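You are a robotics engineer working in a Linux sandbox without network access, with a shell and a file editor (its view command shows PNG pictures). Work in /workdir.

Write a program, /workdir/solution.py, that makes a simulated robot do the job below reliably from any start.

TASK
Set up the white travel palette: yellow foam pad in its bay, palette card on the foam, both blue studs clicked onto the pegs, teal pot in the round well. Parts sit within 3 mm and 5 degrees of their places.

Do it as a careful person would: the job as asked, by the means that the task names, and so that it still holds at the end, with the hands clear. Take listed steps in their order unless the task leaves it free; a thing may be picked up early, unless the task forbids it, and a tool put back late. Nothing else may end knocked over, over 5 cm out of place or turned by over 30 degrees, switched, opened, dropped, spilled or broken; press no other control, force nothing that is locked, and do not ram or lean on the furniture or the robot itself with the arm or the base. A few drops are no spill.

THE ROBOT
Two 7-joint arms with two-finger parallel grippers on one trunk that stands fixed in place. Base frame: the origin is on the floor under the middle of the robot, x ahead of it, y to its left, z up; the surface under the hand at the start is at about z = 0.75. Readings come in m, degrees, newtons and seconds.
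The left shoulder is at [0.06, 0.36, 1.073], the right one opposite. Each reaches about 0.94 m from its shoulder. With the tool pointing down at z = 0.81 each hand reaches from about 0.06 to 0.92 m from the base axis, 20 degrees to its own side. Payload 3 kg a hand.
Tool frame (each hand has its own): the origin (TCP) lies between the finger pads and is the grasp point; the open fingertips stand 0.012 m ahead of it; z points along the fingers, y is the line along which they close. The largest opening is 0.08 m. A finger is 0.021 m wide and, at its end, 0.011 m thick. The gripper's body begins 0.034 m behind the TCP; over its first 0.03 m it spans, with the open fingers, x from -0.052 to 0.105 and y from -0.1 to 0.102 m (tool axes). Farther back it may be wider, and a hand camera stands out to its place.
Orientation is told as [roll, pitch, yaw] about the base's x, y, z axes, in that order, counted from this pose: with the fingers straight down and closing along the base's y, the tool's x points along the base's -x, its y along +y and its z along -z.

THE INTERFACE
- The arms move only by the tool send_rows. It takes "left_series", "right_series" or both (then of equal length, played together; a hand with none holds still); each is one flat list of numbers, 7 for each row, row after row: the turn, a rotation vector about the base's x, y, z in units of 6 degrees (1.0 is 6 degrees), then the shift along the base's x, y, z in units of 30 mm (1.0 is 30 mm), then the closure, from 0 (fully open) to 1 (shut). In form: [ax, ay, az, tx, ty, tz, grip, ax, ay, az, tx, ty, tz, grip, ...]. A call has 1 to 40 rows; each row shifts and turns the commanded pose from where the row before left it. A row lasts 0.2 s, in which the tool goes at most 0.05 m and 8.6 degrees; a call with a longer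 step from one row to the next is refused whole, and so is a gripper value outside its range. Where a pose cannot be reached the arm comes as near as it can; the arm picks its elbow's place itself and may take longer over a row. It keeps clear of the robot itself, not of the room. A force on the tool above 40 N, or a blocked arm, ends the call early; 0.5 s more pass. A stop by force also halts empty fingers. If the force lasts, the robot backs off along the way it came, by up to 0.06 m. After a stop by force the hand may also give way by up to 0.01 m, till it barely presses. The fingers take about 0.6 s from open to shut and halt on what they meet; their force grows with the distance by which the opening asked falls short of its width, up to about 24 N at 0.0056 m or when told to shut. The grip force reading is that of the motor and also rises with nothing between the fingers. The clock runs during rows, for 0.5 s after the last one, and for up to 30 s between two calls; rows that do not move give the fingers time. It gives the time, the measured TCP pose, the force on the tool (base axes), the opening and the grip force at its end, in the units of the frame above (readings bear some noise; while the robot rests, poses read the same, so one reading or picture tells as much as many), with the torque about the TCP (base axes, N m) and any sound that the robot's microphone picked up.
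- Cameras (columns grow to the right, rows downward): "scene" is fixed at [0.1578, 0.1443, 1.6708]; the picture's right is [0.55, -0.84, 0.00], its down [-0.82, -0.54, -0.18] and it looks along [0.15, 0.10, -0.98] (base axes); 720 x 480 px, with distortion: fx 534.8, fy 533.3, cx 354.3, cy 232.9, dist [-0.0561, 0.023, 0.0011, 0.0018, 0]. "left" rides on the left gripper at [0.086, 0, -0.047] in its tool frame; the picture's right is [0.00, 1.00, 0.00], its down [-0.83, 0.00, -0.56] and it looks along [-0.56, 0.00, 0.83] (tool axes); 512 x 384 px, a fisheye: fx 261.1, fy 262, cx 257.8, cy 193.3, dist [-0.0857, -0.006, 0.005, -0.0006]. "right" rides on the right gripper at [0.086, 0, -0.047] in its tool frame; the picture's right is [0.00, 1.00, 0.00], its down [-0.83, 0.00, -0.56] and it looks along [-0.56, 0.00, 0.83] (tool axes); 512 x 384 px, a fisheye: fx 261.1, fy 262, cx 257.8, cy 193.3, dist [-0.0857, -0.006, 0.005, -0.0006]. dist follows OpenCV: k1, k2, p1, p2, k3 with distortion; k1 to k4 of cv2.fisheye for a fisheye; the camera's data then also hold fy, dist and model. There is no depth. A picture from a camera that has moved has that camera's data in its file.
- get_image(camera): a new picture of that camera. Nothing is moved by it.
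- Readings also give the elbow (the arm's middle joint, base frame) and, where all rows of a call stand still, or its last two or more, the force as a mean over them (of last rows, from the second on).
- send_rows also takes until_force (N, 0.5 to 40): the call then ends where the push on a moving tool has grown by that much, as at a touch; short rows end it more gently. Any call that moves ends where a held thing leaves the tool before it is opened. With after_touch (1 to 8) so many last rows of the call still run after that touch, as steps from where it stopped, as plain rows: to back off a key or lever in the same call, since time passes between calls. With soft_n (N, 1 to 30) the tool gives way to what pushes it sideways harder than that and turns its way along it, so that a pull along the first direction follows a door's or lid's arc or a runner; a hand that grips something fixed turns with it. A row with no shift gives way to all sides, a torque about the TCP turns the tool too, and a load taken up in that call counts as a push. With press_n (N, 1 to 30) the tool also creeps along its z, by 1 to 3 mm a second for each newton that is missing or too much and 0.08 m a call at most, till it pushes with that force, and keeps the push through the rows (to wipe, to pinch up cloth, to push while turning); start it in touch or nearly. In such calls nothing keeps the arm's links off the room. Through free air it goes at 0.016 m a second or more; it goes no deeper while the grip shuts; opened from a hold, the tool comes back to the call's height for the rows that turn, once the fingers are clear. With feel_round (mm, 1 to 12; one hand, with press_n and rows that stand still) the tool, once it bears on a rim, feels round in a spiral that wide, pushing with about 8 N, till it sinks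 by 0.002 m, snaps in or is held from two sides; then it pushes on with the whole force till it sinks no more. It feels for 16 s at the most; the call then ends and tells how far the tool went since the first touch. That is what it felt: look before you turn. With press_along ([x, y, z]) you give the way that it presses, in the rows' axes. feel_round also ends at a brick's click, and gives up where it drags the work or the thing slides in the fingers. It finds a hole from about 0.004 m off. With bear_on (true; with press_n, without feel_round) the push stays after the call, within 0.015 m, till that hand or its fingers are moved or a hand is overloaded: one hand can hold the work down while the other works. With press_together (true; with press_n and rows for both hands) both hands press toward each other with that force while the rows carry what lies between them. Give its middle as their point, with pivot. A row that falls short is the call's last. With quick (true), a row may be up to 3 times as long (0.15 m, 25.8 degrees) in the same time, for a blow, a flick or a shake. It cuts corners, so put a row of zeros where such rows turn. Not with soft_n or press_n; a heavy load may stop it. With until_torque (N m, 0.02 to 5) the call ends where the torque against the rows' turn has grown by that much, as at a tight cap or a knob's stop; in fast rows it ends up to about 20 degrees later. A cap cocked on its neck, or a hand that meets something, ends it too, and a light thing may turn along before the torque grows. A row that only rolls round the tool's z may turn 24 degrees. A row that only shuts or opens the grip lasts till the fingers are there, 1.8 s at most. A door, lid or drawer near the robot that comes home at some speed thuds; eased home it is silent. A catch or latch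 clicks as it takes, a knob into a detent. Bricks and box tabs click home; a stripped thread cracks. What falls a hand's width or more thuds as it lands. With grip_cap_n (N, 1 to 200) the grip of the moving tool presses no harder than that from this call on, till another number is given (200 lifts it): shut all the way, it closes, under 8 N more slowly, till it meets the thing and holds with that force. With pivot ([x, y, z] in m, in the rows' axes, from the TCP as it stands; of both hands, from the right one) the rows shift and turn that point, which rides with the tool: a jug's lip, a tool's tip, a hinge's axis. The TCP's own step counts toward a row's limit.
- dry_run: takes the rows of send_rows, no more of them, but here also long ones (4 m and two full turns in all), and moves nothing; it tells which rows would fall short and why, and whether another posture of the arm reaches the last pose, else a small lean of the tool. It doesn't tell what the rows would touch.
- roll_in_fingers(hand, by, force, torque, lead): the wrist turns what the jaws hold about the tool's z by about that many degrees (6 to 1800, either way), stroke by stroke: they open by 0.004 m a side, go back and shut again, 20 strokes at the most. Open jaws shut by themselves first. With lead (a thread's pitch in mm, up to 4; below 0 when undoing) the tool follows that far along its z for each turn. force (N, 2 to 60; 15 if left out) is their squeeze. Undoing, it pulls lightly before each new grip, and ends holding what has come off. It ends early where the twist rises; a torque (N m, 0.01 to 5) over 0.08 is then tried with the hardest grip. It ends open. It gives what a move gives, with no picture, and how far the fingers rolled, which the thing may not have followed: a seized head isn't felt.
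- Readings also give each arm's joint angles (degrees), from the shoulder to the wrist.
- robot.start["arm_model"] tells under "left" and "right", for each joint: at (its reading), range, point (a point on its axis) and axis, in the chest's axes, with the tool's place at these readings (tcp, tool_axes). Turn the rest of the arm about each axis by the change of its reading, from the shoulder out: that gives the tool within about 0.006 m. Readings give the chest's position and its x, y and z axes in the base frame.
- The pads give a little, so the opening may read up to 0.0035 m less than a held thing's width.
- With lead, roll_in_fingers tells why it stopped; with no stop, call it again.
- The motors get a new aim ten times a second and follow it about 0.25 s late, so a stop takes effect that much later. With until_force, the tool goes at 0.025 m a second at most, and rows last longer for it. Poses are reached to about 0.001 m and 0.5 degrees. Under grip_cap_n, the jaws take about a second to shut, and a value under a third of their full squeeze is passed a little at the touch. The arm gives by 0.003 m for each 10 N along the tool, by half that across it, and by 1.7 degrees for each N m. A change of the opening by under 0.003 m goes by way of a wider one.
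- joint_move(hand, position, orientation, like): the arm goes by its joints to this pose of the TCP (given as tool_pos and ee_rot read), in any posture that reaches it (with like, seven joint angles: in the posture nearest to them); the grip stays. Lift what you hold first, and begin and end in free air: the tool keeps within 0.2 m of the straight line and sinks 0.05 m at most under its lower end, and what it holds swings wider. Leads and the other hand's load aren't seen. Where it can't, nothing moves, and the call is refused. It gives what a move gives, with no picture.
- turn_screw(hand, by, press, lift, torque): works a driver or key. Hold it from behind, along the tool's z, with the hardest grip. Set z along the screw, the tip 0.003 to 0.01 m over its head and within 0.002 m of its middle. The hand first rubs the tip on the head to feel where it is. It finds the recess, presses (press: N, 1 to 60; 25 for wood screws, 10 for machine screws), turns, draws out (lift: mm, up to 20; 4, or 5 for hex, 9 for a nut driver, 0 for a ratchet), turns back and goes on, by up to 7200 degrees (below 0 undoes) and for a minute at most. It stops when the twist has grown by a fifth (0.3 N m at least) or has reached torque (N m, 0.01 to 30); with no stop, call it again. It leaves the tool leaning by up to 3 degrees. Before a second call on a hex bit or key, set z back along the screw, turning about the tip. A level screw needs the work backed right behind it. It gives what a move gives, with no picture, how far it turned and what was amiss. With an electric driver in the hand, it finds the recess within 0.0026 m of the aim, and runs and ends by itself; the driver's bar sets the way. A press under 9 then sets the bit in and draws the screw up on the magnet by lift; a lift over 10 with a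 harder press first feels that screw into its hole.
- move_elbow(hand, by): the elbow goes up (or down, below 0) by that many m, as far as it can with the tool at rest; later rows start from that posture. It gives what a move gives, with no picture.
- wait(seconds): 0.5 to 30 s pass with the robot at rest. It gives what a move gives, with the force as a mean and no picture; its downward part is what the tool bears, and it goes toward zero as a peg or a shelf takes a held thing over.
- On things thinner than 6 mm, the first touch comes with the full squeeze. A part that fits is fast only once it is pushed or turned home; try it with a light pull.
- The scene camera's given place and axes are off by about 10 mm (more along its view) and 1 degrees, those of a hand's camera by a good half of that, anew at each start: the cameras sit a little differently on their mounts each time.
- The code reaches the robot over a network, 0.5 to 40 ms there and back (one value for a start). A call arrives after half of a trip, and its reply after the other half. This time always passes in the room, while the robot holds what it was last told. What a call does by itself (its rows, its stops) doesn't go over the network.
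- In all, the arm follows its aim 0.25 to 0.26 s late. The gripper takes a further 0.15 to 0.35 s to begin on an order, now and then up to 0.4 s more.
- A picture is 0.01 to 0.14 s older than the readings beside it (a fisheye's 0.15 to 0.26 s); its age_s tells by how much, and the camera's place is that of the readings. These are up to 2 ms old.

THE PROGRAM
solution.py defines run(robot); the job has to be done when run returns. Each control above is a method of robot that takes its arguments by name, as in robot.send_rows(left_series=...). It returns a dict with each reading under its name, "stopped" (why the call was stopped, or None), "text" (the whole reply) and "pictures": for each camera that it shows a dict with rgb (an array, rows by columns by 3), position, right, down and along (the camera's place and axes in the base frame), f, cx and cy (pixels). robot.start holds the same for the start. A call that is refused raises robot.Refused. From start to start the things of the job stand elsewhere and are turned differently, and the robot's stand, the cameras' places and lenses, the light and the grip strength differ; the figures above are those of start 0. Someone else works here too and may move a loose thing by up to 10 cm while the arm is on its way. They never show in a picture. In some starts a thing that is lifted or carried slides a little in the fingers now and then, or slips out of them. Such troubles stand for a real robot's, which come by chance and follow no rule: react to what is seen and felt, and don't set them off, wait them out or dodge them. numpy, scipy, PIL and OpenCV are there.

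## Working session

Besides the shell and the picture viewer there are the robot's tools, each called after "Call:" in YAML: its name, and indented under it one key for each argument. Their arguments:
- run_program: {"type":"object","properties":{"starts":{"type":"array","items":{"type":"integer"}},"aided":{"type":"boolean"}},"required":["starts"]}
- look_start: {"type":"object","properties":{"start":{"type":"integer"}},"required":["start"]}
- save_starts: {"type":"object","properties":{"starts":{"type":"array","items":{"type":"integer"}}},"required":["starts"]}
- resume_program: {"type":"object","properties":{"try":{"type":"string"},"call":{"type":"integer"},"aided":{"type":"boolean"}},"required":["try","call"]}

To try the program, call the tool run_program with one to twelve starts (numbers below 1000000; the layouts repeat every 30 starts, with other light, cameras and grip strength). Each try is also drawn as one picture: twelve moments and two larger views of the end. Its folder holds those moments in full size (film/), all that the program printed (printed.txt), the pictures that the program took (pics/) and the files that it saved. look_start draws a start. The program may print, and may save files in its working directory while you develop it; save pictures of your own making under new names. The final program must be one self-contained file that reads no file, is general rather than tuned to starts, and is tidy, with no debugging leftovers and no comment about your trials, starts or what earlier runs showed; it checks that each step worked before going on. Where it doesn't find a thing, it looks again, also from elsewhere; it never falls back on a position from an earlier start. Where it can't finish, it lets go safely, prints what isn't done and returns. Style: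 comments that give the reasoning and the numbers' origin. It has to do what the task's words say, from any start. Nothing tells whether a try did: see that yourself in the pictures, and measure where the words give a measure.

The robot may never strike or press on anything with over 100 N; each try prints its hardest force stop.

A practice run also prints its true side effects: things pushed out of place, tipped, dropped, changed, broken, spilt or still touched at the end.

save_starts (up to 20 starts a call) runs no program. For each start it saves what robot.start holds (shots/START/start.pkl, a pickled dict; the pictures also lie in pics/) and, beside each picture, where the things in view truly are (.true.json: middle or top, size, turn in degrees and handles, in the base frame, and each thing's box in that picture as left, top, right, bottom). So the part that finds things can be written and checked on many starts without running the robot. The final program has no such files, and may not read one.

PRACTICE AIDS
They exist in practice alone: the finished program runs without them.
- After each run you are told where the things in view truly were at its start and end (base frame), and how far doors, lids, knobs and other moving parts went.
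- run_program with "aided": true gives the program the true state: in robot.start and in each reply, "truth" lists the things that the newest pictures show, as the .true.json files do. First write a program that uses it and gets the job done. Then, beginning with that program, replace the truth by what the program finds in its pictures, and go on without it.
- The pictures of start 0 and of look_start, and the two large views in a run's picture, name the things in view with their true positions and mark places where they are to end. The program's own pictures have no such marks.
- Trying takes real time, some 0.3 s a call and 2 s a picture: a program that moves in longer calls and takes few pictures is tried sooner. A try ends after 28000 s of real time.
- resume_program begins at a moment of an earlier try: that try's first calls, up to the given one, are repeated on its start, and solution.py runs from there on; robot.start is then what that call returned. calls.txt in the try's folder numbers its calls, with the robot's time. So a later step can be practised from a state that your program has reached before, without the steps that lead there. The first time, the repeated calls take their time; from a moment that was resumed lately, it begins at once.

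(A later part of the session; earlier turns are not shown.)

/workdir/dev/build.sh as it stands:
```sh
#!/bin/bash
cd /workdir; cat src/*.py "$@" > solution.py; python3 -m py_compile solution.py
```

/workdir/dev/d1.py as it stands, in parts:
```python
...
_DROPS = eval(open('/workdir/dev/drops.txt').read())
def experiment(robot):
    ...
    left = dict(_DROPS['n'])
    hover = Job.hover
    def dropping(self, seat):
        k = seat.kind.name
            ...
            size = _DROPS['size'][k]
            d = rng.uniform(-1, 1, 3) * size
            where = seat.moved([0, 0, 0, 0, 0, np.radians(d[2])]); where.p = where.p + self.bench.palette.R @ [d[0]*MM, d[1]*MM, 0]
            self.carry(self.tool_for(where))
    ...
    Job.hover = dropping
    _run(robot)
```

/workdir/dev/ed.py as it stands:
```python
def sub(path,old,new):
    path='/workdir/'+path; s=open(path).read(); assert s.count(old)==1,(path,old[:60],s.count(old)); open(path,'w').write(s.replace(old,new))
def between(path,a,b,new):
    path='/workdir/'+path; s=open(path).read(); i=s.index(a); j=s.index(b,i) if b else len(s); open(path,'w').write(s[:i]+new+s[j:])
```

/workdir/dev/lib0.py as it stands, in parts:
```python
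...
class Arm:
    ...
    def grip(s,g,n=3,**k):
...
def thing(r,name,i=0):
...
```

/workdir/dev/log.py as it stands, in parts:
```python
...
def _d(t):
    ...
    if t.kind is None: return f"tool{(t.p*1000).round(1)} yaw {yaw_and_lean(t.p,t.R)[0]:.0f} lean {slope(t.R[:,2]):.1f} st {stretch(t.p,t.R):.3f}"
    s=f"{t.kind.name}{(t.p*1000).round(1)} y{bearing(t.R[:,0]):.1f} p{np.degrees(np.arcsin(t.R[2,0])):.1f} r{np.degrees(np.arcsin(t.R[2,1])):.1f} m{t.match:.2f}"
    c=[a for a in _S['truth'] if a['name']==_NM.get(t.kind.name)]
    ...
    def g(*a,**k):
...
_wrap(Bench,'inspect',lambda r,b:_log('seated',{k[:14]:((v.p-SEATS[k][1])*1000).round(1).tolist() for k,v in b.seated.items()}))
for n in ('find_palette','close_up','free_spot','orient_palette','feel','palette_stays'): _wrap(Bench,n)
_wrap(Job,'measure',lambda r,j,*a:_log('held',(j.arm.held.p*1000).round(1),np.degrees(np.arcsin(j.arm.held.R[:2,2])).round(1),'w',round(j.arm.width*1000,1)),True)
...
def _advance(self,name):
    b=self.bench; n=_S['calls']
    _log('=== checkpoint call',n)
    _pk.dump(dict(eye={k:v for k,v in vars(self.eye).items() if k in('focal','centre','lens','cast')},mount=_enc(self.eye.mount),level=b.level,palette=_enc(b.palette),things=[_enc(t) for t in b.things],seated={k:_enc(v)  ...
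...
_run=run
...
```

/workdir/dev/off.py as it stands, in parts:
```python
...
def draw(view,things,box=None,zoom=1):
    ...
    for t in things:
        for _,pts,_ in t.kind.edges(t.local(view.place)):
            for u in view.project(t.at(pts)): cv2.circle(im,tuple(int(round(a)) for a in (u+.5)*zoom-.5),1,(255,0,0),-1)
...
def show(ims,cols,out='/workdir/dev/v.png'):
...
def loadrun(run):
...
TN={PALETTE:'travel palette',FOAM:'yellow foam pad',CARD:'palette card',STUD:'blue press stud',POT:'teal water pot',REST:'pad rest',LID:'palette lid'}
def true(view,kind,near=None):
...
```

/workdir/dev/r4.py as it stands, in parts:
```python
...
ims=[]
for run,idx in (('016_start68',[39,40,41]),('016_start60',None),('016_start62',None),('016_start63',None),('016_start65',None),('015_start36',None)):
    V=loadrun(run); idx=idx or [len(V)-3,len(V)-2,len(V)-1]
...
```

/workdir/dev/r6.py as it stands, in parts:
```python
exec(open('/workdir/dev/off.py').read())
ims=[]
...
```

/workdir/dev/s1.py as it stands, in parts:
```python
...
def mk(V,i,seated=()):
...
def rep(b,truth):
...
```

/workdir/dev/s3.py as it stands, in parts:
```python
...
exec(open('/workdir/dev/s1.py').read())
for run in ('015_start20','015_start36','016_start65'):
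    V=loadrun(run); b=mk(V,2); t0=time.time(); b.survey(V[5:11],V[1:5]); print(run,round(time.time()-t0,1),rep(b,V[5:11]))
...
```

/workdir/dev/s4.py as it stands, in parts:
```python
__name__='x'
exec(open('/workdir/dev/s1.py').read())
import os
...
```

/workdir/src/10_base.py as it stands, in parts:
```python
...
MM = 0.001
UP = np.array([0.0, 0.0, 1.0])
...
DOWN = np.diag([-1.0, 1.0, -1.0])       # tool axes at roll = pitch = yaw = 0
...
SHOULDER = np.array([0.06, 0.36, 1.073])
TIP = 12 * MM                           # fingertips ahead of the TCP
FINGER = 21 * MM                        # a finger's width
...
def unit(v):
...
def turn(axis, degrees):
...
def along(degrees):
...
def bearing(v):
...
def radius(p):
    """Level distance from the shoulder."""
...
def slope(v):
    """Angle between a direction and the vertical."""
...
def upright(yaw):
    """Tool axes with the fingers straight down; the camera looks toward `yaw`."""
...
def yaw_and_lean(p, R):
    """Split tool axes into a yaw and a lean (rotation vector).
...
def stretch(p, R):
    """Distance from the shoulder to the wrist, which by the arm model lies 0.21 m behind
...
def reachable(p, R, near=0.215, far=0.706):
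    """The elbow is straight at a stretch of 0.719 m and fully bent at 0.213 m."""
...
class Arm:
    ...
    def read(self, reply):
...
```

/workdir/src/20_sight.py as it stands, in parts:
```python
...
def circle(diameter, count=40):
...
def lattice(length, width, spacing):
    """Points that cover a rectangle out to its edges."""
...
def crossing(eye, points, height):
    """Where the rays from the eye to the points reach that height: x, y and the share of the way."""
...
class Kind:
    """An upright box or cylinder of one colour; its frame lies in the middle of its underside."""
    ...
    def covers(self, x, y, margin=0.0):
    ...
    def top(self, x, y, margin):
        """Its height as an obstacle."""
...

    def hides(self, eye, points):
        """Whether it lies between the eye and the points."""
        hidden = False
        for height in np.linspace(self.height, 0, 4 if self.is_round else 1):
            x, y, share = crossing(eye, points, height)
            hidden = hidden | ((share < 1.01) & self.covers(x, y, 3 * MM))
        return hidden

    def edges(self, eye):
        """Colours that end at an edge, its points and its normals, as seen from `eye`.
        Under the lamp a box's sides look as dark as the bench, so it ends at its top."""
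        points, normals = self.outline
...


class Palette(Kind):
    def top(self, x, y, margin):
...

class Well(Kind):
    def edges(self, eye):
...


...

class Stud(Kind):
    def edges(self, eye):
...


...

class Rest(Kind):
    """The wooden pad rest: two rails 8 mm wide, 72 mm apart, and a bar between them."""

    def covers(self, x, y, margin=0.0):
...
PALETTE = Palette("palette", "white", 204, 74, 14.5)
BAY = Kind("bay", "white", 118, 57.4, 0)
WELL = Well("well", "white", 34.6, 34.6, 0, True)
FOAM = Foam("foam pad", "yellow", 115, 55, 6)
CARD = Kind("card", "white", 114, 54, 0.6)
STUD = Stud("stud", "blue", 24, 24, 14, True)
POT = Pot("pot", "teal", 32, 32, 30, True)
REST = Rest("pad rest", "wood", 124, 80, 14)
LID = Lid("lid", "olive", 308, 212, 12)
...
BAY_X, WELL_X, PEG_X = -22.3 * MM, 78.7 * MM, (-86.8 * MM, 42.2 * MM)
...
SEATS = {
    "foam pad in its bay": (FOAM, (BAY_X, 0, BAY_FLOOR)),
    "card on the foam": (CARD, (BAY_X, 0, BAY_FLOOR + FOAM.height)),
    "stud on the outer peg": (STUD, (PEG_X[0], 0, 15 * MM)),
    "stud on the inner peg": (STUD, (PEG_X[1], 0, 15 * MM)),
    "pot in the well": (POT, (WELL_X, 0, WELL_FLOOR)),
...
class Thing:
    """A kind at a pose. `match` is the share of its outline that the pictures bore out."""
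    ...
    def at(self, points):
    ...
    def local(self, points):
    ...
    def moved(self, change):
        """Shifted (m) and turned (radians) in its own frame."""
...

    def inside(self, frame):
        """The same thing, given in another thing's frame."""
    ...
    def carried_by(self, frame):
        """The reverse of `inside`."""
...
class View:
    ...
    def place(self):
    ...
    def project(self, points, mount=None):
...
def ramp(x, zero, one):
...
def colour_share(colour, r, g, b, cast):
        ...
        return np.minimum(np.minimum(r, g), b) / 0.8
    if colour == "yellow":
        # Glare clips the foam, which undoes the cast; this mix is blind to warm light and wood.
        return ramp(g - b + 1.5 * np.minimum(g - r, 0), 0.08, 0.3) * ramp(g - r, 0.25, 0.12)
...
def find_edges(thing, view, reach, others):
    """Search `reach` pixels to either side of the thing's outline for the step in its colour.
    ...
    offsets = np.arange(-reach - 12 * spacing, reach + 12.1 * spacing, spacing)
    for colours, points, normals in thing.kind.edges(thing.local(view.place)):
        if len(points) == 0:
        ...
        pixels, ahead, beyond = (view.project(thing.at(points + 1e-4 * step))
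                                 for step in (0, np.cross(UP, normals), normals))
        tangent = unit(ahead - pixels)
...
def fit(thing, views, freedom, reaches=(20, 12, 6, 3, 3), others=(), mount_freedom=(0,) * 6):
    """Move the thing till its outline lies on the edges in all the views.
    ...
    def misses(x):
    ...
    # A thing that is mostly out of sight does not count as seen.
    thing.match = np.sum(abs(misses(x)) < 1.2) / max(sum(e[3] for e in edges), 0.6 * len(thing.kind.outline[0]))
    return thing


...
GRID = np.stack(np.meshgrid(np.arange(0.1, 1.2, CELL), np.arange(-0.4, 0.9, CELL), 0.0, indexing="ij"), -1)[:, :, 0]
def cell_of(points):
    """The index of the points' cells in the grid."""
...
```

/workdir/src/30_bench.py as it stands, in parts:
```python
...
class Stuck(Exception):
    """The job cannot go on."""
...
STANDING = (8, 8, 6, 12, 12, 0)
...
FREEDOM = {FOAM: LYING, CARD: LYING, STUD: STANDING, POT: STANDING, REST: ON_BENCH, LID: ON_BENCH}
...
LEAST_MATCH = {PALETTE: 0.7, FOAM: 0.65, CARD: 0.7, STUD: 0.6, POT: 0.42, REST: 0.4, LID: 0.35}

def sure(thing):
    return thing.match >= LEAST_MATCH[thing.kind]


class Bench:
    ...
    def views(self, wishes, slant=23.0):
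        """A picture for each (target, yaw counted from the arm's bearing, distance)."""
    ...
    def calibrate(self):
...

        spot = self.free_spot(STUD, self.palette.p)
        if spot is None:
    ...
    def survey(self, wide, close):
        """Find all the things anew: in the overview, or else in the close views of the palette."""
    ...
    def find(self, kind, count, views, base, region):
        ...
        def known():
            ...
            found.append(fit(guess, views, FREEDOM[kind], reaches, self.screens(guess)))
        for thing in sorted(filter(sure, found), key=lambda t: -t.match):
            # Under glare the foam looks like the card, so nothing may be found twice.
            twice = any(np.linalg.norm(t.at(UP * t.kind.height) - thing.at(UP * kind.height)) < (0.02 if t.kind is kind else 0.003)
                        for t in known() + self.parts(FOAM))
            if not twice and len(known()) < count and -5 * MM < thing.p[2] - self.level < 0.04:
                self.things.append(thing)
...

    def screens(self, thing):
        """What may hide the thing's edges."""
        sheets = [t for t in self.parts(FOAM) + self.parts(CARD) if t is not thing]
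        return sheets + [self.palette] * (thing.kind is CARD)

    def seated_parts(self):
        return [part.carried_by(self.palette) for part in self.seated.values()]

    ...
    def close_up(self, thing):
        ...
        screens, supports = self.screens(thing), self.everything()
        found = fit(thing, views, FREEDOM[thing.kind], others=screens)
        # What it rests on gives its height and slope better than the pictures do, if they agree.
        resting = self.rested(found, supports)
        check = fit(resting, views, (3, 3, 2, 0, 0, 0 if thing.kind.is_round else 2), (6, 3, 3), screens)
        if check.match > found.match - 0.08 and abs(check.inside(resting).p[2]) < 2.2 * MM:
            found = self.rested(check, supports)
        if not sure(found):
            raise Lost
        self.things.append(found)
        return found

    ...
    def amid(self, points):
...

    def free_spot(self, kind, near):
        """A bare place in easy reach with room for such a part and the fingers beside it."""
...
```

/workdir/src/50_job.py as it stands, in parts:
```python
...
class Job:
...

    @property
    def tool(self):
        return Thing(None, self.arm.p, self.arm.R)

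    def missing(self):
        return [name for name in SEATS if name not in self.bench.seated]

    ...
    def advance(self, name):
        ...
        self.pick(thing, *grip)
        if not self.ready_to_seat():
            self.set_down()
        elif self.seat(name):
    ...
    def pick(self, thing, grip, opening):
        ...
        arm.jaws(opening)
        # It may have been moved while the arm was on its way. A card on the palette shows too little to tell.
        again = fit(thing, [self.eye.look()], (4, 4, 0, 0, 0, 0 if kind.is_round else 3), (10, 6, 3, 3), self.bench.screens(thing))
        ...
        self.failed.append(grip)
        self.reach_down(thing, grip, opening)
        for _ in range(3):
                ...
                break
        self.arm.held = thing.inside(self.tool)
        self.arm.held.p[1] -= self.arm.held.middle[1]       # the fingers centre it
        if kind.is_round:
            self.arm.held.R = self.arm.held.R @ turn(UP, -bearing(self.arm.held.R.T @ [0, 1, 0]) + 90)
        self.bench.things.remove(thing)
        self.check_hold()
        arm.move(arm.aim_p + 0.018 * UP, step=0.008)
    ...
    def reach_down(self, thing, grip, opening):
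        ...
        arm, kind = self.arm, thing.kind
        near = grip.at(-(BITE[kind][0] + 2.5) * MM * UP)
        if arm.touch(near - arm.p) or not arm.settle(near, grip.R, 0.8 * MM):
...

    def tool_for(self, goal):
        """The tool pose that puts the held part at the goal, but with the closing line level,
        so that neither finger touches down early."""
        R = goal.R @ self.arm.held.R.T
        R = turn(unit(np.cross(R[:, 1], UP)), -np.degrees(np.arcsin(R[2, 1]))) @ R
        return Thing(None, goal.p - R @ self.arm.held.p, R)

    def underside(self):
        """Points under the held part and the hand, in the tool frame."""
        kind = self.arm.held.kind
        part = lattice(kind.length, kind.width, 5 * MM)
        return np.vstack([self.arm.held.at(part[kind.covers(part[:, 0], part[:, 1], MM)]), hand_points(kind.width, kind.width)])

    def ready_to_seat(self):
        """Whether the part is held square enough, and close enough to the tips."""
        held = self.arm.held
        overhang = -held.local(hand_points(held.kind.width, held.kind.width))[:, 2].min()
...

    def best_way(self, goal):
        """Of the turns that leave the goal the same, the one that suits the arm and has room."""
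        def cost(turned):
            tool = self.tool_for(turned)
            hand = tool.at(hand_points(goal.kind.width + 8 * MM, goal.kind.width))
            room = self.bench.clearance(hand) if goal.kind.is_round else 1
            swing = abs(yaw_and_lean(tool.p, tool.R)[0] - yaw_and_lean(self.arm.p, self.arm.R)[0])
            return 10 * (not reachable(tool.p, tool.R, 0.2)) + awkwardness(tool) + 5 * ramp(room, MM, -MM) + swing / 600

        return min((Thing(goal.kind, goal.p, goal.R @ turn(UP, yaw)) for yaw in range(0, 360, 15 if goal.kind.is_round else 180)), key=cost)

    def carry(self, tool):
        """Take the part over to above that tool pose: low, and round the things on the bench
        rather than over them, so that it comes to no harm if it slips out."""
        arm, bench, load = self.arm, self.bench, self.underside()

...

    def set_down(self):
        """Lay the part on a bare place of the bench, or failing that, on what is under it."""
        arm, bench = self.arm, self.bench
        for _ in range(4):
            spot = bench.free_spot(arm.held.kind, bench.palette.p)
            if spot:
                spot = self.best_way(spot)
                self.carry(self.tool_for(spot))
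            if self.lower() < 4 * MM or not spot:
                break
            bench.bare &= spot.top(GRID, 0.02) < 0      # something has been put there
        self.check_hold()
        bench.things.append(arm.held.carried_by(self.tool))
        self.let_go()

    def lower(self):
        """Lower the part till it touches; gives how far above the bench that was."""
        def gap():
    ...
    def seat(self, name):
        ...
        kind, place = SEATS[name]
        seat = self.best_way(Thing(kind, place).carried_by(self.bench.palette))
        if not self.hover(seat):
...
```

View /workdir/dev/v.png

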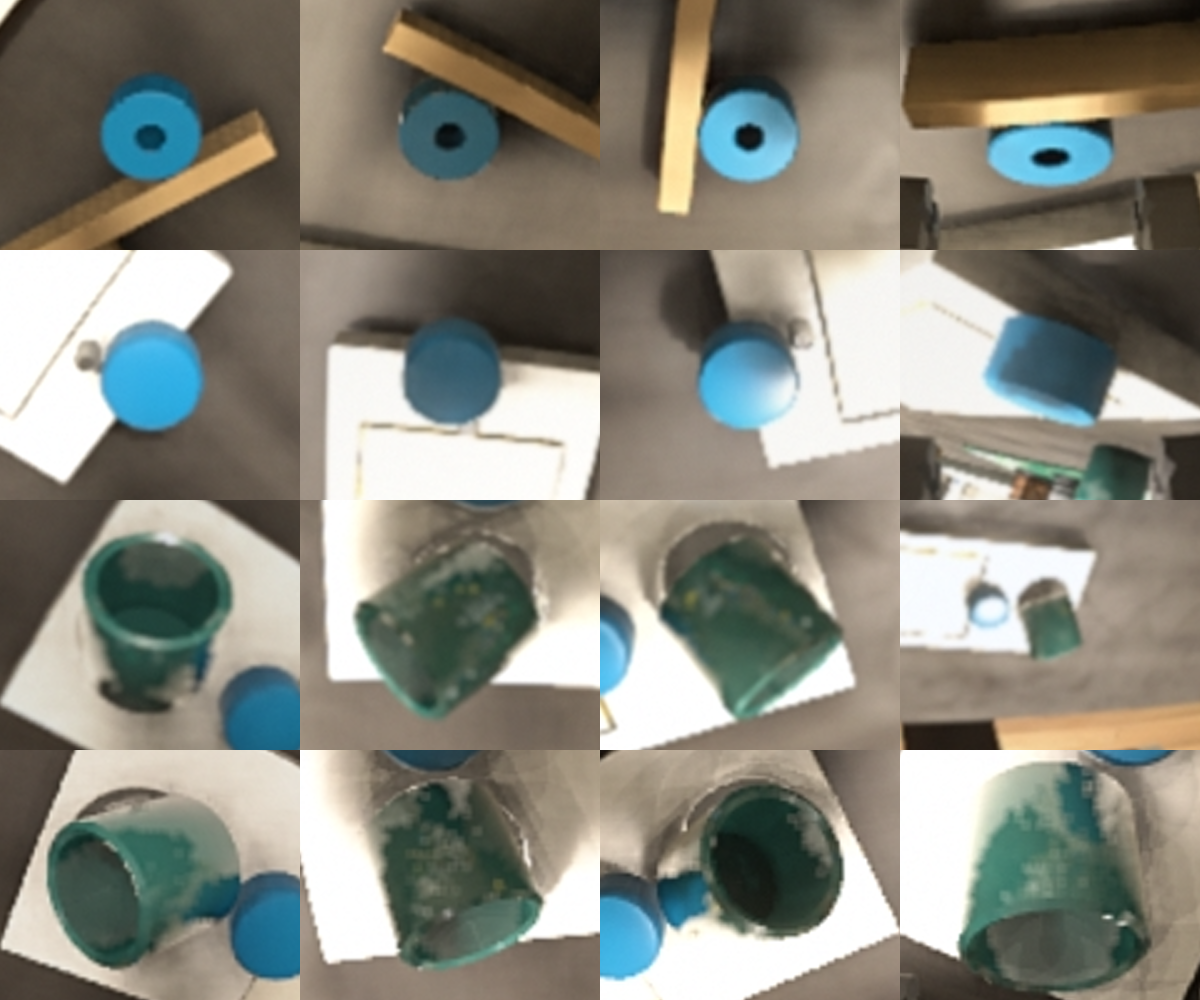

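```bash
cd /workdir && cat > /tmp/e.py <<'E'
exec(open('/workdir/dev/ed.py').read())
f='src/20_sight.py'
between(f,"class Stud(Kind):","class Rest(Kind):",'''class Cup(Kind):
    """A cylinder with an opening in one end, in any attitude."""

    def __init__(self, name, colour, width, height, inset, bore, open_end):
        super().__init__(name, colour, width, width, height, True)
        self.inset, self.bore, self.open_end = inset * MM, bore * MM, open_end

    def edges(self, eye):
        """Its outline: the rims where just one of their two faces is in view, and the wall
        between them. Rounded rims make it look smaller by the inset."""
        points, normals = circle(self.width - 2 * self.inset)
        eye = eye - UP * self.height / 2
        wall = np.sum((eye - points) * normals, axis=1) > 0
        for end in (-1, 1):
            edge = wall != (end * eye[2] > self.height / 2)
            rim = points + UP * (self.height + end * (self.height - self.inset)) / 2
            yield (self.colour,), rim[edge], normals[edge] + end * UP
        heights = np.linspace(0, self.height, int(self.height * np.sin(np.radians(slope(unit(eye)))) / 0.002))[1:-1]
        for flank in np.flatnonzero(wall != np.roll(wall, 1)):
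            yield (self.colour,), points[flank] + np.outer(heights, UP), normals[flank] + 0 * heights[:, None], UP
        if self.open_end * unit(eye - self.open_end * UP * self.height / 2)[2] > 0.15:
            points, normals = circle(self.bore, int(self.bore / MM) + 10)
            yield ("light",), points + UP * self.height * (self.open_end > 0), -normals


class Pot(Kind):
    def edges(self, eye):
        """While it stands, its glossy wall mirrors the bench, and only the lip shows clean edges."""
        points, normals = self.outline
        far = normals @ unit(eye) < 0.1
        yield ("teal",), points[far] + UP * self.height, normals[far]
        yield ("white",), points - 2.6 * MM * normals + UP * self.height, -normals


''')
sub(f,'''STUD = Stud("stud", "blue", 24, 24, 14, True)
''','''STUD = Cup("stud", "blue", 24, 14, inset=0.55, bore=6.6, open_end=-1)
''')
sub(f,'''REST = Rest(''','''TUMBLED_POT = Cup("pot", "teal", 32, 30, inset=0.5, bore=26.8, open_end=1)
REST = Rest(''')
sub(f,'''    if colour == "yellow":
''','''    if colour == "light":
        return g / 0.8
    if colour == "yellow":
''')
sub(f,"    for colours, points, normals in thing.kind.edges(","    for colours, points, normals, *course in thing.kind.edges(")
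sub(f,"for step in (0, np.cross(UP, normals), normals))","for step in (0, course[0] if course else np.cross(UP, normals), normals))")
sub(f,'''        """Colours that end at an edge, its points and its normals, as seen from `eye`.
        Under the lamp''','''        """Colours that end at an edge, its points, its normals and, unless it is level, its
        direction, as seen from `eye`. Under the lamp''')
sub(f,"direction, as seen from `eye`. Under the lamp a box's sides look as dark as the bench, so it ends at its top.","direction, as seen from `eye`. Under the lamp a box's sides look as dark as the\n        bench, so it ends at its top.")
sub(f,'''    thing.match = np.sum(abs(misses(x)) < 1.2) / max(sum(e[3] for e in edges), 0.6 * len(thing.kind.outline[0]))
    return thing
''','''    hits, in_sight = np.sum(abs(misses(x)) < 1.2), sum(e[3] for e in edges)
    thing.match = hits / max(in_sight, 0.6 * len(thing.kind.outline[0]))
    thing.evidence = hits - (in_sight - hits) / 2
    return thing


def fit_tumbled(guess, views, others):
    """Fit a round part whatever way it lies, from a first guess at each of 13 directions of its
    axis. The outline is the same either way up, so its opening has to tell the ends apart."""
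    kind = TUMBLED_POT if guess.kind is POT else guess.kind
    attitudes = [np.eye(3)] + [turn(along(yaw), tilt) for tilt, span in ((45, 360), (90, 180)) for yaw in range(0, span, 45)]
    fits = [fit(Thing(kind, guess.middle - R[:, 2] * kind.height / 2, R), views, (8, 8, 8, 25, 25, 0), (16, 8, 4, 3), others)
            for R in attitudes]
    fits += [fit(t.upside_down(), views, (2, 2, 2, 5, 5, 0), (4, 3), others) for t in fits]
    best = max(fits, key=lambda t: t.evidence)
    return Thing(guess.kind, best.p, best.R, best.match)
''')
sub(f,'''    def inside(self, frame):''','''    def upside_down(self):
        return self.moved([0, 0, self.kind.height, np.pi, 0, 0])

    def inside(self, frame):''')
sub('dev/off.py',"for _,pts,_ in t.kind.edges","for _,pts,*_ in t.kind.edges")
E
python3 /tmp/e.py; cat > dev/r7.py <<'E'
exec(open('/workdir/dev/off.py').read())
import re
ims=[]
for run in ('017_start20','017_start39','017_start44','017_start68'):
    V=loadrun(run); L=open(f'runs/{run}/log.txt').read(); o=[]; last=None
    for m in re.finditer(r'close_up (stud|pot)\[ *([-\d.]+) +([-\d.]+) +([-\d.]+) *\].*\n.*pictures (\d+) \.\. (\d+)',L):
        kind={'stud':STUD,'pot':POT}[m[1]]; p=np.array([float(m[k]) for k in (2,3,4)])/1000; views=V[int(m[5]):int(m[6])+1]
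        a=min((a for v in views for a in v.truth if a['name']==TN[kind]),key=lambda a:np.linalg.norm(np.array(a['centre'])-p)); 
        if a['centre']==last: continue
        last=a['centre']; g=Thing(kind,np.array(a['centre'])+[.002,-.002,.002]-UP*kind.height/2)
        t0=time.time(); f=fit_tumbled(g,views,[]); t0=time.time()-t0; u=fit(g,views,STANDING)
        tl=lambda t:np.degrees(np.arccos(t.R[2,2]))
        o.append(f"{m[1][0]}{a['tilt']}: {tl(f):.0f} e{np.linalg.norm(f.middle-a['centre'])*1000:.1f} m{f.match:.2f} (u {tl(u):.0f} m{u.match:.2f})")
    print(run,round(t0,1),' | '.join(o))
E
python3 dev/r7.py
```

```text
Traceback (most recent call last):
  File "/workdir/dev/r7.py", line 8, in <module>
    a=min((a for v in views for a in v.truth if a['name']==TN[kind]),key=lambda a:np.linalg.norm(np.array(a['centre'])-p));
ValueError: min() iterable argument is empty
```

```bash
cd /workdir && sed -i 's/^        a=min((a for v in views/        if not any(a["name"]==TN[kind] for v in views for a in v.truth): print("no truth",run,m[5]); continue\n&/' dev/r7.py && python3 dev/r7.py 2>&1 | uniq -w 18
```

```text
no truth 017_start20 226
017_start20 1.5 s0: 2 e1.1 m0.97 (u 2 m0.98) | s0: 2 e0.8 m0.92 (u 1 m0.93) | s0: 2 e0.8 m0.95 (u 1 m0.96) | s0: 5 e1.4 m0.93 (u 5 m0.90) | s180: 179 e1.1 m0.83 (u 4 m0.82) | s180: 178 e1.1 m0.82 (u 2 m0.80) | s180: 177 e1.0 m0.93 (u 1 m0.93) | s180: 179 e1.4 m0.96 (u 1 m0.94) | s180: 177 e1.3 m0.91 (u 3 m0.92) | s180: 177 e1.3 m0.94 (u 3 m0.92) | s180: 178 e0.8 m0.94 (u 1 m0.98) | s180: 178 e1.1 m0.97 (u 3 m0.96) | s180: 179 e1.0 m0.95 (u 1 m0.93) | s180: 179 e1.0 m0.92 (u 2 m0.91) | s180: 179 e0.6 m0.97 (u 1 m0.96) | s180: 179 e0.7 m0.96 (u 2 m0.93) | s180: 179 e0.8 m0.95 (u 1 m0.90)
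017_start39 1.6 s0: 1 e1.1 m0.92 (u 2 m0.92) | s23: 22 e1.5 m0.98 (u 23 m0.97) | s0: 2 e1.2 m0.90 (u 2 m0.93)
017_start44 1.7 s0: 3 e1.1 m0.81 (u 3 m0.85) | s180: 176 e0.8 m0.84 (u 5 m0.81) | s0: 22 e1.2 m0.78 (u 9 m0.77) | s180: 178 e1.2 m0.79 (u 1 m0.81) | s0: 2 e0.3 m0.97 (u 2 m0.97) | s0: 1 e0.6 m0.97 (u 1 m0.95) | p0: 1 e0.8 m0.63 (u 2 m0.77) | p57: 54 e0.8 m0.48 (u 20 m0.22)
017_start68 1.7 s0: 1 e0.5 m0.99 (u 2 m1.00) | s0: 2 e0.6 m0.90 (u 1 m0.88) | s21: 22 e0.4 m0.92 (u 15 m0.85) | s32: 31 e0.9 m0.92 (u 19 m0.86) | s0: 5 e1.9 m0.91 (u 4 m0.91) | s0: 1 e0.7 m0.98 (u 1 m0.98) | p0: 4 e1.8 m0.63 (u 2 m0.86) | p44: 38 e1.7 m0.32 (u 26 m0.29)
```

```bash
cd /workdir && cat > src/40_grip.py <<'E'


# ---------------------------------------------------------------- choosing a grip

def hand_points(opening, width):
    """The gripper's underside in the tool frame, with the fingers anywhere between the two gaps."""
    across = np.linspace(-FINGER / 2, FINGER / 2, 5)
    profile = [(y, TIP) for y in np.linspace(width / 2 + 1.5 * MM, opening / 2 + 11 * MM, 6)]
    profile += [(opening / 2 + y * MM, z * MM) for y, z in ((15, 2), (20, -8), (26, -20))]
    fingers = [(x, side * y, z) for x in across for side in (-1, 1) for y, z in profile]
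    extras = [(x * MM, y * MM, z * MM) for x, z in ((-52, -40), (80, -58), (99, -46), (118, -70)) for y in (-20, 0, 20)]
    return np.vstack([fingers, lattice(0.06, 0.204, 0.02) - 0.034 * UP, extras])


# The bite is how far the fingertips reach below a part's top: (wanted, least) in mm. The foam
# and the stud stand out past the tips, to enter the bay and to go home on the peg first; the
# pot is held above the 8.5 mm that sink into the well.
BITE = {FOAM: (4.5, 2.5), CARD: (2.0, 0.45), STUD: (11.5, 6), POT: (16, 9)}
PAD = 17.5 * MM                         # the pads' length
# With the tips on the bench, the hand can pitch this far before its camera or its back touches.
PITCH = (-28, 44)


def pitch_of(up):
    """The hand's pitch, camera upward, at which this direction of the tool frame is vertical."""
    return np.degrees(np.arctan2(up[0], -up[2]))


def sheet_grips(thing):
    """Ways to pinch a sheet across its width: cost, TCP, tool axes, the direction in which the
    grip can be made shallower, its bite, and the most bite at which both edges are on the pads."""
    kind = thing.kind
    for frame in (thing.R, thing.R @ turn(UP, 180)):
        level_roll = -np.degrees(np.arctan2(frame[2, 1], frame[2, 2]))
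        level_pitch = np.degrees(np.arcsin(frame[2, 0]))
        for roll, pitch in product({level_roll, *range(-15, 16, 3)}, {level_pitch, *range(-35, 36, 5)}):
            rolled = frame @ turn([1, 0, 0], roll)
            R = rolled @ turn([0, 1, 0], pitch) @ DOWN
            spread = kind.width * abs(np.sin(np.radians(roll)))     # between the two edges, along the pads
            corner = FINGER / 2 * abs(np.sin(np.radians(pitch)))
            bite = BITE[kind][0] * MM
            p = thing.at(UP * kind.height) - rolled[:, 2] * (spread / 2 + bite - TIP * np.cos(np.radians(pitch)))
            most = PAD + corner - spread + (0.5 if kind is FOAM else -1.5) * MM
            for s in np.arange(-44, 45, 4) * MM if slope(R[:, 2]) < 37 else ():
                yield abs(s) / 0.03 + abs(roll) / 5 + abs(pitch) / 8, p + s * frame[:, 0], R, rolled[:, 2], bite + corner, most


def cup_grips(thing):
    """The same for a round part, pinched across its axis. One that has tumbled is best taken
    with the hand pitched toward its axis, so that pitching back stands it up."""
    kind, axis = thing.kind, thing.R[:, 2]
    level = unit(np.cross(UP + [1e-6, 0, 0], axis))
    bite = BITE[kind][0] * MM
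    # A part on its side touches the pads only along its middle, so the tips go deeper.
    beyond = bite - kind.height / 2 + 7 * MM * np.hypot(*axis[:2])
    for closing in (turn(axis, yaw) @ level for yaw in np.arange(0, 360, 7.5)):
        up = unit(UP - closing * closing[2])
        for pitch in range(PITCH[0], PITCH[1] + 1, 4) if abs(closing[2]) < 0.2 else ():
            R = turn(closing, pitch) @ np.c_[np.cross(up, closing), closing, -up]
            aslant = pitch_of(axis @ R)
            cost = abs(aslant) / 8 + abs(aslant - np.clip(aslant, *PITCH)) / 4 + abs(closing[2]) * 5
            for s in (0, -3 * MM, 3 * MM, -5 * MM, 5 * MM):
                yield cost + abs(s) / 0.004, thing.middle + R @ [s, 0, beyond - TIP], R, up, bite, bite + MM


def choose_grip(bench, thing, failed):
    """The best way to pinch the thing: (tool pose, opening), or None.

    Square grips at the middle come first. Where the fingers have no room for that or the arm
    no reach, the grip may move along the part, pitch about the closing line, or roll. Last
    come grips with too little bite: they miss a sheet half sunk in the bay, but push it in."""
    kind = thing.kind
    best, best_cost = None, np.inf
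    for base, p, R, up, bite, most in sorted(cup_grips(thing) if kind.is_round else sheet_grips(thing), key=lambda g: g[0]):
        if base >= best_cost:
            break
        for gap in (6 * MM, 3 * MM) if reachable(p, R) and reachable(p - 0.025 * R[:, 2], R, near=0.2) else ():
            opening = kind.width + 2 * gap
            hand = p + hand_points(opening, kind.width * (1 if kind.is_round else abs(R[:, 1] @ thing.R[:, 1]))) @ R.T
            way_in = np.vstack([hand - back * R[:, 2] for back in (0, 0.006, 0.014, 0.025)])
            lift = max(-bench.clearance(way_in, but=thing), 0) / up[2]
            tool = Thing(None, p + lift * up, R)
            cost = (base + 3 * lift / bite + 8 * (bite - lift < BITE[kind][1] * MM) + 0.5 * (gap < 4 * MM)
                    + slope(R[:, 2]) / 40 + awkwardness(tool))
            cost += sum(3 * ramp(np.linalg.norm(tool.p - f.p) / 0.012 + np.linalg.norm(R - f.R) / 0.3, 1.5, 0) for f in failed)
            if cost < best_cost and (3 if kind.is_round else -1.2) * MM < bite - lift < most:
                best, best_cost = (tool, opening), cost
    return best


def awkwardness(tool):
    """A cost for poses near the ends of the elbow's and the last joint's ranges."""
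    twist = yaw_and_lean(tool.p, tool.R)[0] - bearing(tool.p - SHOULDER)
    reach = stretch(tool.p, tool.R)
    return abs(twist + 45) / 400 + ramp(reach, 0.69, 0.706) + ramp(reach, 0.24, 0.215)
E
cat > /tmp/e.py <<'E'
exec(open('/workdir/dev/ed.py').read())
f='src/20_sight.py'
between(f,'''
    def hides(self, eye, points):
        """For the card alone''',"class Well(Kind):",'''

class Backdrop(Kind):
    def hides(self, eye, points):
        """The palette as it hides the card's edges: white on white has none, whether the card
        lies before or behind it. Over the foam in the bay they show."""
        x, y, _ = crossing(eye, points, self.height)
        return self.covers(x, y, 2 * MM) & ~BAY.covers(x - BAY_X, y, -MM)


''')
sub(f,'BAY = Kind(','BACKDROP = Backdrop("palette", "white", 204, 74, 14.5)\nBAY = Kind(')
sub(f,"(share < 1.01) & self.covers","(share < 1) & self.covers")
sub(f,"yield (self.colour,), rim[edge]","yield self.colours, rim[edge]")
sub(f,"yield (self.colour,), points[flank]","yield self.colours, points[flank]")
sub(f,'''    def __init__(self, name, colour, width, height, inset, bore, open_end):
        super().__init__(name, colour, width, width, height, True)
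        self.inset, self.bore, self.open_end = inset * MM, bore * MM, open_end''','''    def __init__(self, name, colours, width, height, inset, bore, open_end):
        super().__init__(name, colours[0], width, width, height, True)
        self.colours, self.inset, self.bore, self.open_end = colours, inset * MM, bore * MM, open_end''')
sub(f,'Cup("stud", "blue",','Cup("stud", ("blue",),')
sub(f,'Cup("pot", "teal",','Cup("pot", ("teal", "dark"),')
sub(f,'''    if colour == "light":
        return g / 0.8
''','''    if colour in ("light", "dark"):
        return g / (0.8 if colour == "light" else -0.8)
''')
sub(f,'''    @property
    def middle(self):''','''    @property
    def tilt(self):
        return np.degrees(np.arccos(np.clip(self.R[2, 2], -1, 1)))

    @property
    def middle(self):''')
f='src/30_bench.py'
between(f,"    def screens(self, thing):","    def seated_parts(",'''    def screens(self, thing):
        """What may hide the thing's edges."""
        kinds = (FOAM, CARD, STUD, POT, REST, PALETTE) if thing.kind.is_round else (FOAM, CARD)
        things = [t for t in self.things + [self.palette] + self.parts(STUD, seated=True) if t.kind in kinds and t is not thing]
        return things + [Thing(BACKDROP, self.palette.p, self.palette.R)] * (thing.kind is CARD)

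''')
sub(f,'''        for thing in sorted(filter(sure, found), key=lambda t: -t.match):
''','''        if kind.is_round and sum(map(sure, found)) + len(known()) < count:
            found = [t if sure(t) else fit_tumbled(t, views, self.screens(t)) for t in found]
        for thing in sorted(filter(sure, found), key=lambda t: -t.match):
''')
sub(f,"-5 * MM < thing.p[2] - self.level < 0.04:","-5 * MM < thing.middle[2] - self.level < 0.05:")
sub(f,'''def sure(thing):
    return thing.match >= LEAST_MATCH[thing.kind]
''','''def sure(thing):
    """A tumbled pot shows mostly its wall, whose reflections break up the outline."""
    return thing.match >= (0.3 if thing.kind is POT and thing.tilt > 25 else LEAST_MATCH[thing.kind])
''')
between(f,"        found = fit(thing, views, FREEDOM[thing.kind], others=screens)","        if not sure(found):",'''        found = fit(thing, views, FREEDOM[thing.kind], others=screens)
        if thing.kind is STUD or (thing.kind is POT and (found.match < 0.6 or found.tilt > 25)):
            found = fit_tumbled(found if sure(found) else thing, views, screens)
        if found.tilt < 40:
            # What it rests on gives its height and slope better than the pictures do, if they agree.
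            resting = self.rested(found, supports)
            check = fit(resting, views, (3, 3, 2, 0, 0, 0 if thing.kind.is_round else 2), (6, 3, 3), screens)
            if check.match > found.match - 0.08 and abs(check.inside(resting).p[2]) < 2.2 * MM:
                found = self.rested(check, supports)
''')
between(f,"    def free_spot(self, kind, near):",None,'''    def free_spots(self, kind):
        """Bare places in easy reach with room for such a part and the fingers beside it,
        the nearest to the palette first."""
        part = lattice(kind.length + 0.03, kind.width + 0.03, 4 * MM)
        hand = hand_points(kind.width + 0.024, kind.width)
        cells = GRID[::6, ::6][self.bare[::6, ::6]] + self.level * UP
        cells = cells[(radius(cells) > 0.34) & (radius(cells) < 0.765)]
        for cell in sorted(cells, key=lambda c: np.linalg.norm(c - self.palette.p)):
            for yaw in (90, 0, 60, 120, 30, 150):
                spot = Thing(kind, cell, turn(UP, yaw))
                room = np.vstack([spot.at(part), Thing(None, cell + TIP * UP, self.easiest(spot)).at(hand)])
                floor = room[room[:, 2] < self.level + MM]
                if np.mean(self.bare[cell_of(floor)]) > 0.97 and self.amid(floor) and self.clearance(room, margin=4 * MM) > -0.1 * MM:
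                    yield spot
                    break
''')
sub(f,"spot = self.free_spot(STUD, self.palette.p)","spot = next(self.free_spots(STUD), None)")
f='src/50_job.py'
sub(f,"        if not self.ready_to_seat():\n","        if not self.ready_to_seat() or (thing.kind.is_round and thing.tilt > 12):\n")
between(f,"        # It may have been moved while","        self.reach_down(thing",'''        tried = any(np.linalg.norm(f.p - grip.p) < 0.02 for f in self.failed)
        self.failed.append(grip)
        # It may have been moved while the arm was on its way. This one picture can err, so it
        # does not speak twice against the same place.
        again = fit(thing, [self.eye.look()], (4, 4, 0, 0, 0, 0 if kind.is_round else 3), (10, 6, 3, 3), self.bench.screens(thing))
        plain = thing.tilt < 25 and (kind is not CARD or self.bench.palette.top(thing.p) < 0)
        if plain and not tried and (again.match < 0.4 or np.linalg.norm(again.p - thing.p) > 4 * MM):
            raise Lost
''')
between(f,"        self.arm.held = thing.inside(self.tool)","        self.bench.things.remove(thing)",'''        arm.held = thing.inside(self.tool)
        middle = arm.held.middle * [1, 0, 1]                # the fingers centre it
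        if kind.is_round:                                   # and square it
            arm.held.R = turn([0, -1, 0], pitch_of(arm.held.R[:, 2])) @ DOWN
        arm.held.p += middle - arm.held.middle
''')
between(f,"    def tool_for(self, goal):","    def ready_to_seat(",'''    def tool_for(self, goal):
        """The tool pose that puts the held part at the goal, but with the closing line level,
        so that neither finger touches down early, and pitched no more than the hand can."""
        held = self.arm.held
        pitch = np.clip(pitch_of(held.R[:, 2]), *PITCH)
        R = upright(bearing((goal.R @ held.R.T)[:, 1]) - 90) @ turn([0, 1, 0], pitch)
        return Thing(None, goal.middle - R @ held.middle, R)

    def underside(self):
        """Points on the held part and under the hand, in the tool frame."""
        kind = self.arm.held.kind
        face = np.vstack([lattice(kind.length, kind.width, 5 * MM), kind.outline[0]])
        face = face[kind.covers(face[:, 0], face[:, 1], MM)]
        return np.vstack([self.arm.held.at(np.vstack([face, face + UP * kind.height])), hand_points(kind.width, kind.width)])

''')
between(f,"    def best_way(self, goal):","    def carry(",'''    def best_way(self, goal):
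        """Of the turns that leave the goal the same, the one that suits the arm and has room;
        with its cost, which is over 5 if none does."""
        def cost(turned):
            tool = self.tool_for(turned)
            hand = tool.at(hand_points(goal.kind.width + 8 * MM, goal.kind.width))
            hand[:, 2] += max(self.bench.level - hand[:, 2].min(), 0)
            room = self.bench.clearance(hand) if goal.kind.is_round else 1
            swing = abs(yaw_and_lean(tool.p, tool.R)[0] - yaw_and_lean(self.arm.p, self.arm.R)[0])
            return 10 * (not reachable(tool.p, tool.R, 0.2)) + awkwardness(tool) + 6 * ramp(room, MM, -MM) + swing / 600

        ways = [Thing(goal.kind, goal.p, goal.R @ turn(UP, yaw)) for yaw in range(0, 360, 15 if goal.kind.is_round else 180)]
        return min(((way, cost(way)) for way in ways), key=lambda pair: pair[1])

''')
between(f,"    def set_down(self):","    def lower(self):",'''    def set_down(self):
        """Lay the part on a bare place of the bench, or failing that, on what is under it.
        A round part that is put down aslant tips onto its nearest face."""
        arm, bench = self.arm, self.bench
        for spot, cost in map(self.best_way, bench.free_spots(arm.held.kind)):
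            if cost < 5:
                self.carry(self.tool_for(spot))
                if self.lower() < 4 * MM:
                    break
                bench.bare &= spot.top(GRID, 0.02) < 0      # something has been put there
        else:
            self.lower()
        self.check_hold()
        bench.things.append(arm.held.carried_by(self.tool))
        self.let_go()

''')
sub(f,"seat = self.best_way(Thing(kind, place).carried_by(self.bench.palette))","seat, _ = self.best_way(Thing(kind, place).carried_by(self.bench.palette))")
sub(f,"near = grip.at(-(BITE[kind][0] + 2.5) * MM * UP)","near = grip.at(-(BITE[kind][0] + 2.5) * MM * UP)")
sub('dev/log.py',"'close_up','free_spot',","'close_up',")
sub('dev/log.py',"    b=self.bench; n=_S['calls']\n","    b=self.bench; n=_S['calls']; _S.setdefault('names',[]).append(name)\n    if _S['names'].count(name)>_S.get('most',6): raise Stuck('dev guard')\n")
sub('dev/d1.py',"    hover = Job.hover\n","    hover = Job.hover; _S['most'] = _DROPS.get('most', 9)\n")
sub('dev/log.py','''r{np.degrees(np.arcsin(t.R[2,1])):.1f} m''','''r{np.degrees(np.arcsin(t.R[2,1])):.1f}{' FLIPPED' if t.tilt>90 else ''} m''')
E
python3 /tmp/e.py; cat > dev/s5.py <<'E'
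__name__='x'
exec(open('/workdir/dev/s1.py').read())
# check the pitch conventions and time the grip choice
R=upright(30)@turn([0,1,0],20); print('pitch',pitch_of(UP@R),'camera up',(R@[1,0,0])[2])
for run,i,seated,wide,close in (('017_start20',172,2,166,163),('017_start39',196,2,190,187),('017_start44',187,4,181,178),('017_start68',210,4,204,201),('016_start60',11,0,5,2),('016_start65',39,1,5,2)):
    V=loadrun(run); b=mk(V,close,list(SEATS)[:seated]); b.survey(V[wide:wide+6],V[close:close+3]); print(run,rep(b,V[wide:wide+6]))
    kind={0:FOAM,1:CARD,2:STUD,4:POT}[seated]
    if seated==1: i=20
    b.views=lambda *a:V[i:i+3]; b.in_turn=lambda w:w
    c=b.close_up(min(b.parts(kind),key=lambda t:np.linalg.norm(t.p-V[i+1].tool.p))); t0=time.time(); g=choose_grip(b,c,[])
    print('   ',c.kind.name,c.middle*1000,'tilt',round(c.tilt),'m',round(c.match,2),'| grip',c.local(g[0].p)*1000,'pitch',round(pitch_of(UP@g[0].R)),'aslant',round(pitch_of(c.R[:,2]@g[0].R)),g[1],round(time.time()-t0,1),'s')
E
python3 dev/s5.py
```

```text
pitch 19.999999999999996 camera up 0.34202014332566866
017_start20 stud m0.94 e0.5 | stud m0.67 e2.4 t4/180 | pot m0.82 e2.7 t11/0 | pad  m0.87 e0.7 | lid m0.60 e1.3
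    stud [590.78 368.29 757.99] tilt 178 m 0.95 | grip [ 0.64 -3.27 -4.83] pitch 44 aslant -134 0.036000000000000004 1.3 s
017_start39 stud m0.92 e0.8 | stud m0.64 e2.6 t51/0 | pot m0.73 e1.8 t8/0 | pad  m0.89 e0.7 | lid m0.63 e0.6
    stud [583.08 307.64 771.5 ] tilt 0 m 0.93 | grip [ 0.   0.  14.5] pitch 0 aslant 0 0.036000000000000004 0.3 s
017_start44 pot m0.47 e7.0 t26/57 | pad  m0.93 e0.6 | lid m0.64 e1.2
    pot [625.1  105.24 774.63] tilt 53 m 0.6 | grip [ 2.24  0.59 21.52] pitch 44 aslant -9 0.044 0.1 s
017_start68 pot m0.67 e7.0 t23/44 | pad  m0.89 e0.8 | lid m0.67 e1.7
    pot [625.09  89.89 777.31] tilt 138 m 0.54 | grip [-1.47 -5.76 12.8 ] pitch -28 aslant 110 0.044 0.0 s
016_start60 foam m0.83 e0.7 t16/18 | card m1.00 e0.4 | stud m0.93 e0.5 | stud m0.86 e0.9 | pot m0.78 e1.7 t9/6 | pad  m0.75 e0.7 | lid m0.65 e1.5
    foam pad [294.78 428.59 761.21] tilt 18 m 1.0 | grip [44.   -0.65 12.18] pitch 0 aslant 0 0.061 6.2 s
016_start65 card m1.00 e0.6 t7/7 | stud m0.93 e1.3 | stud m0.88 e1.2 | pot m0.78 e2.4 t12/0 | pad  m0.92 e0.4 | lid m0.61 e1.3
    card [786.59 367.95 756.92] tilt 8 m 1.0 | grip [-4.   -0.   10.58] pitch 0 aslant -3 0.06 0.9 s
```

```bash
cd /workdir && cat > dev/r8.py <<'E'
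exec(open('/workdir/dev/off.py').read())
ims=[]
for run,i in (('017_start44',187),('017_start68',210)):
    V=loadrun(run); views=V[i:i+3]; t=true(views[1],POT); f=fit_tumbled(t,views,[])
    if f.tilt>90: f=f.upside_down()
    f=Thing(TUMBLED_POT,f.p,f.R); a=fit(f,views,(2,2,2,5,5,0),(4,3)); b=fit(f.upside_down(),views,(2,2,2,5,5,0),(4,3)); print(a.evidence,a.tilt,b.evidence,b.tilt)
    for v in views:
        im=cv2.resize(v.rgb.astype(np.uint8),None,fx=4,fy=4,interpolation=cv2.INTER_CUBIC)
        for _,p,*_ in a.kind.edges(a.local(v.place)):
            for u in v.project(a.at(p)): cv2.circle(im,tuple(int(round(a)) for a in (u+.5)*4-.5),2,(255,0,0),-1)
        for u in find_edges(a,v,3,())[1]: cv2.circle(im,tuple(int(round(a)) for a in (u+.5)*4-.5),2,(255,255,0),-1)
        c=((v.project(a.middle)+.5)*4); ims.append(cv2.getRectSubPix(im,(360,360),tuple(map(float,c))))
show(ims,3)
E
python3 dev/r8.py
```

```text
118.0 55.981880887530224 97.0 123.70885240854668
28.0 42.22758118158188 42.5 137.04563602243596
```

View /workdir/dev/v.png

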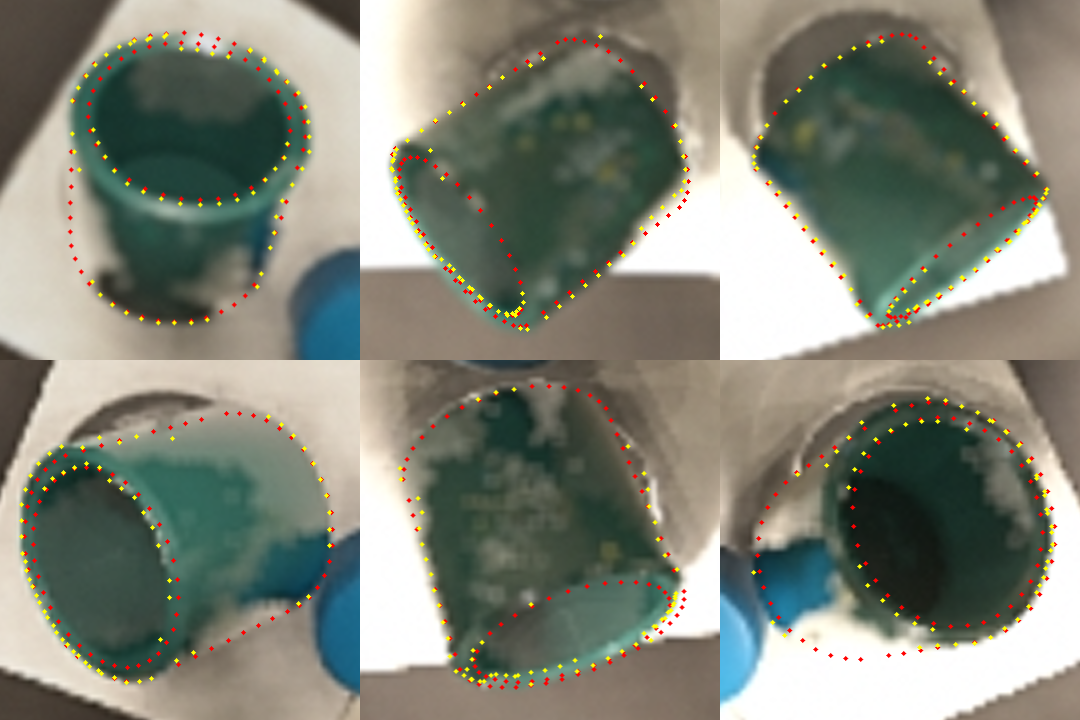

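```bash
cd /workdir && cat > /tmp/e.py <<'E'
exec(open('/workdir/dev/ed.py').read())
f='src/20_sight.py'
sub(f,'''yield ("light",), points + UP''','''yield ("light", "dark"), points + UP''')
sub(f,"hits - (in_sight - hits) / 2","hits - (in_sight - hits) / 3")
sub('dev/d1.py',"    _run(robot)\n","""    missing = Job.missing
    Job.missing = lambda s: [n for n in missing(s) if not any(k in n for k in _DROPS.get('skip', ()))]
    _run(robot)
""")
sub('dev/d1.py',"d = rng.uniform(-1, 1, 3) * size\n","d = rng.uniform(-1, 1, 3) * size[:3]\n            if len(size) > 3: d[1] = np.sign(d[1]) * (size[3] + abs(d[1]))\n")
E
python3 /tmp/e.py; python3 dev/r8.py; python3 dev/r7.py 2>&1 | grep -v 'no truth' | sed -E 's/ \(u [^)]*\)//g; s/ e[0-9.]+ m[0-9.]+//g'
cat > dev/drops.txt <<'E'
dict(seed=1,most=8,skip=('foam','inner'),n={'stud':2,'pot':2},size={'stud':(12,4,0,37),'pot':(20,8,0,35)})
E
dev/build.sh dev/d1.py dev/log.py
```

```text
131.33333333333334 55.237076707373625 104.66666666666667 123.57124349645922
60.666666666666664 41.82008577677249 59.0 136.4307836710999
017_start20 2.4 s0: 2 | s0: 2 | s0: 2 | s0: 5 | s180: 179 | s180: 178 | s180: 177 | s180: 179 | s180: 177 | s180: 177 | s180: 178 | s180: 178 | s180: 179 | s180: 179 | s180: 179 | s180: 179 | s180: 179
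017_start39 1.9 s0: 1 | s23: 22 | s0: 2
017_start44 1.8 s0: 3 | s180: 176 | s0: 22 | s180: 178 | s0: 2 | s0: 1 | p0: 6 | p57: 54
017_start68 1.8 s0: 1 | s0: 2 | s21: 22 | s32: 31 | s0: 5 | s0: 1 | p0: 8 | p44: 41
```

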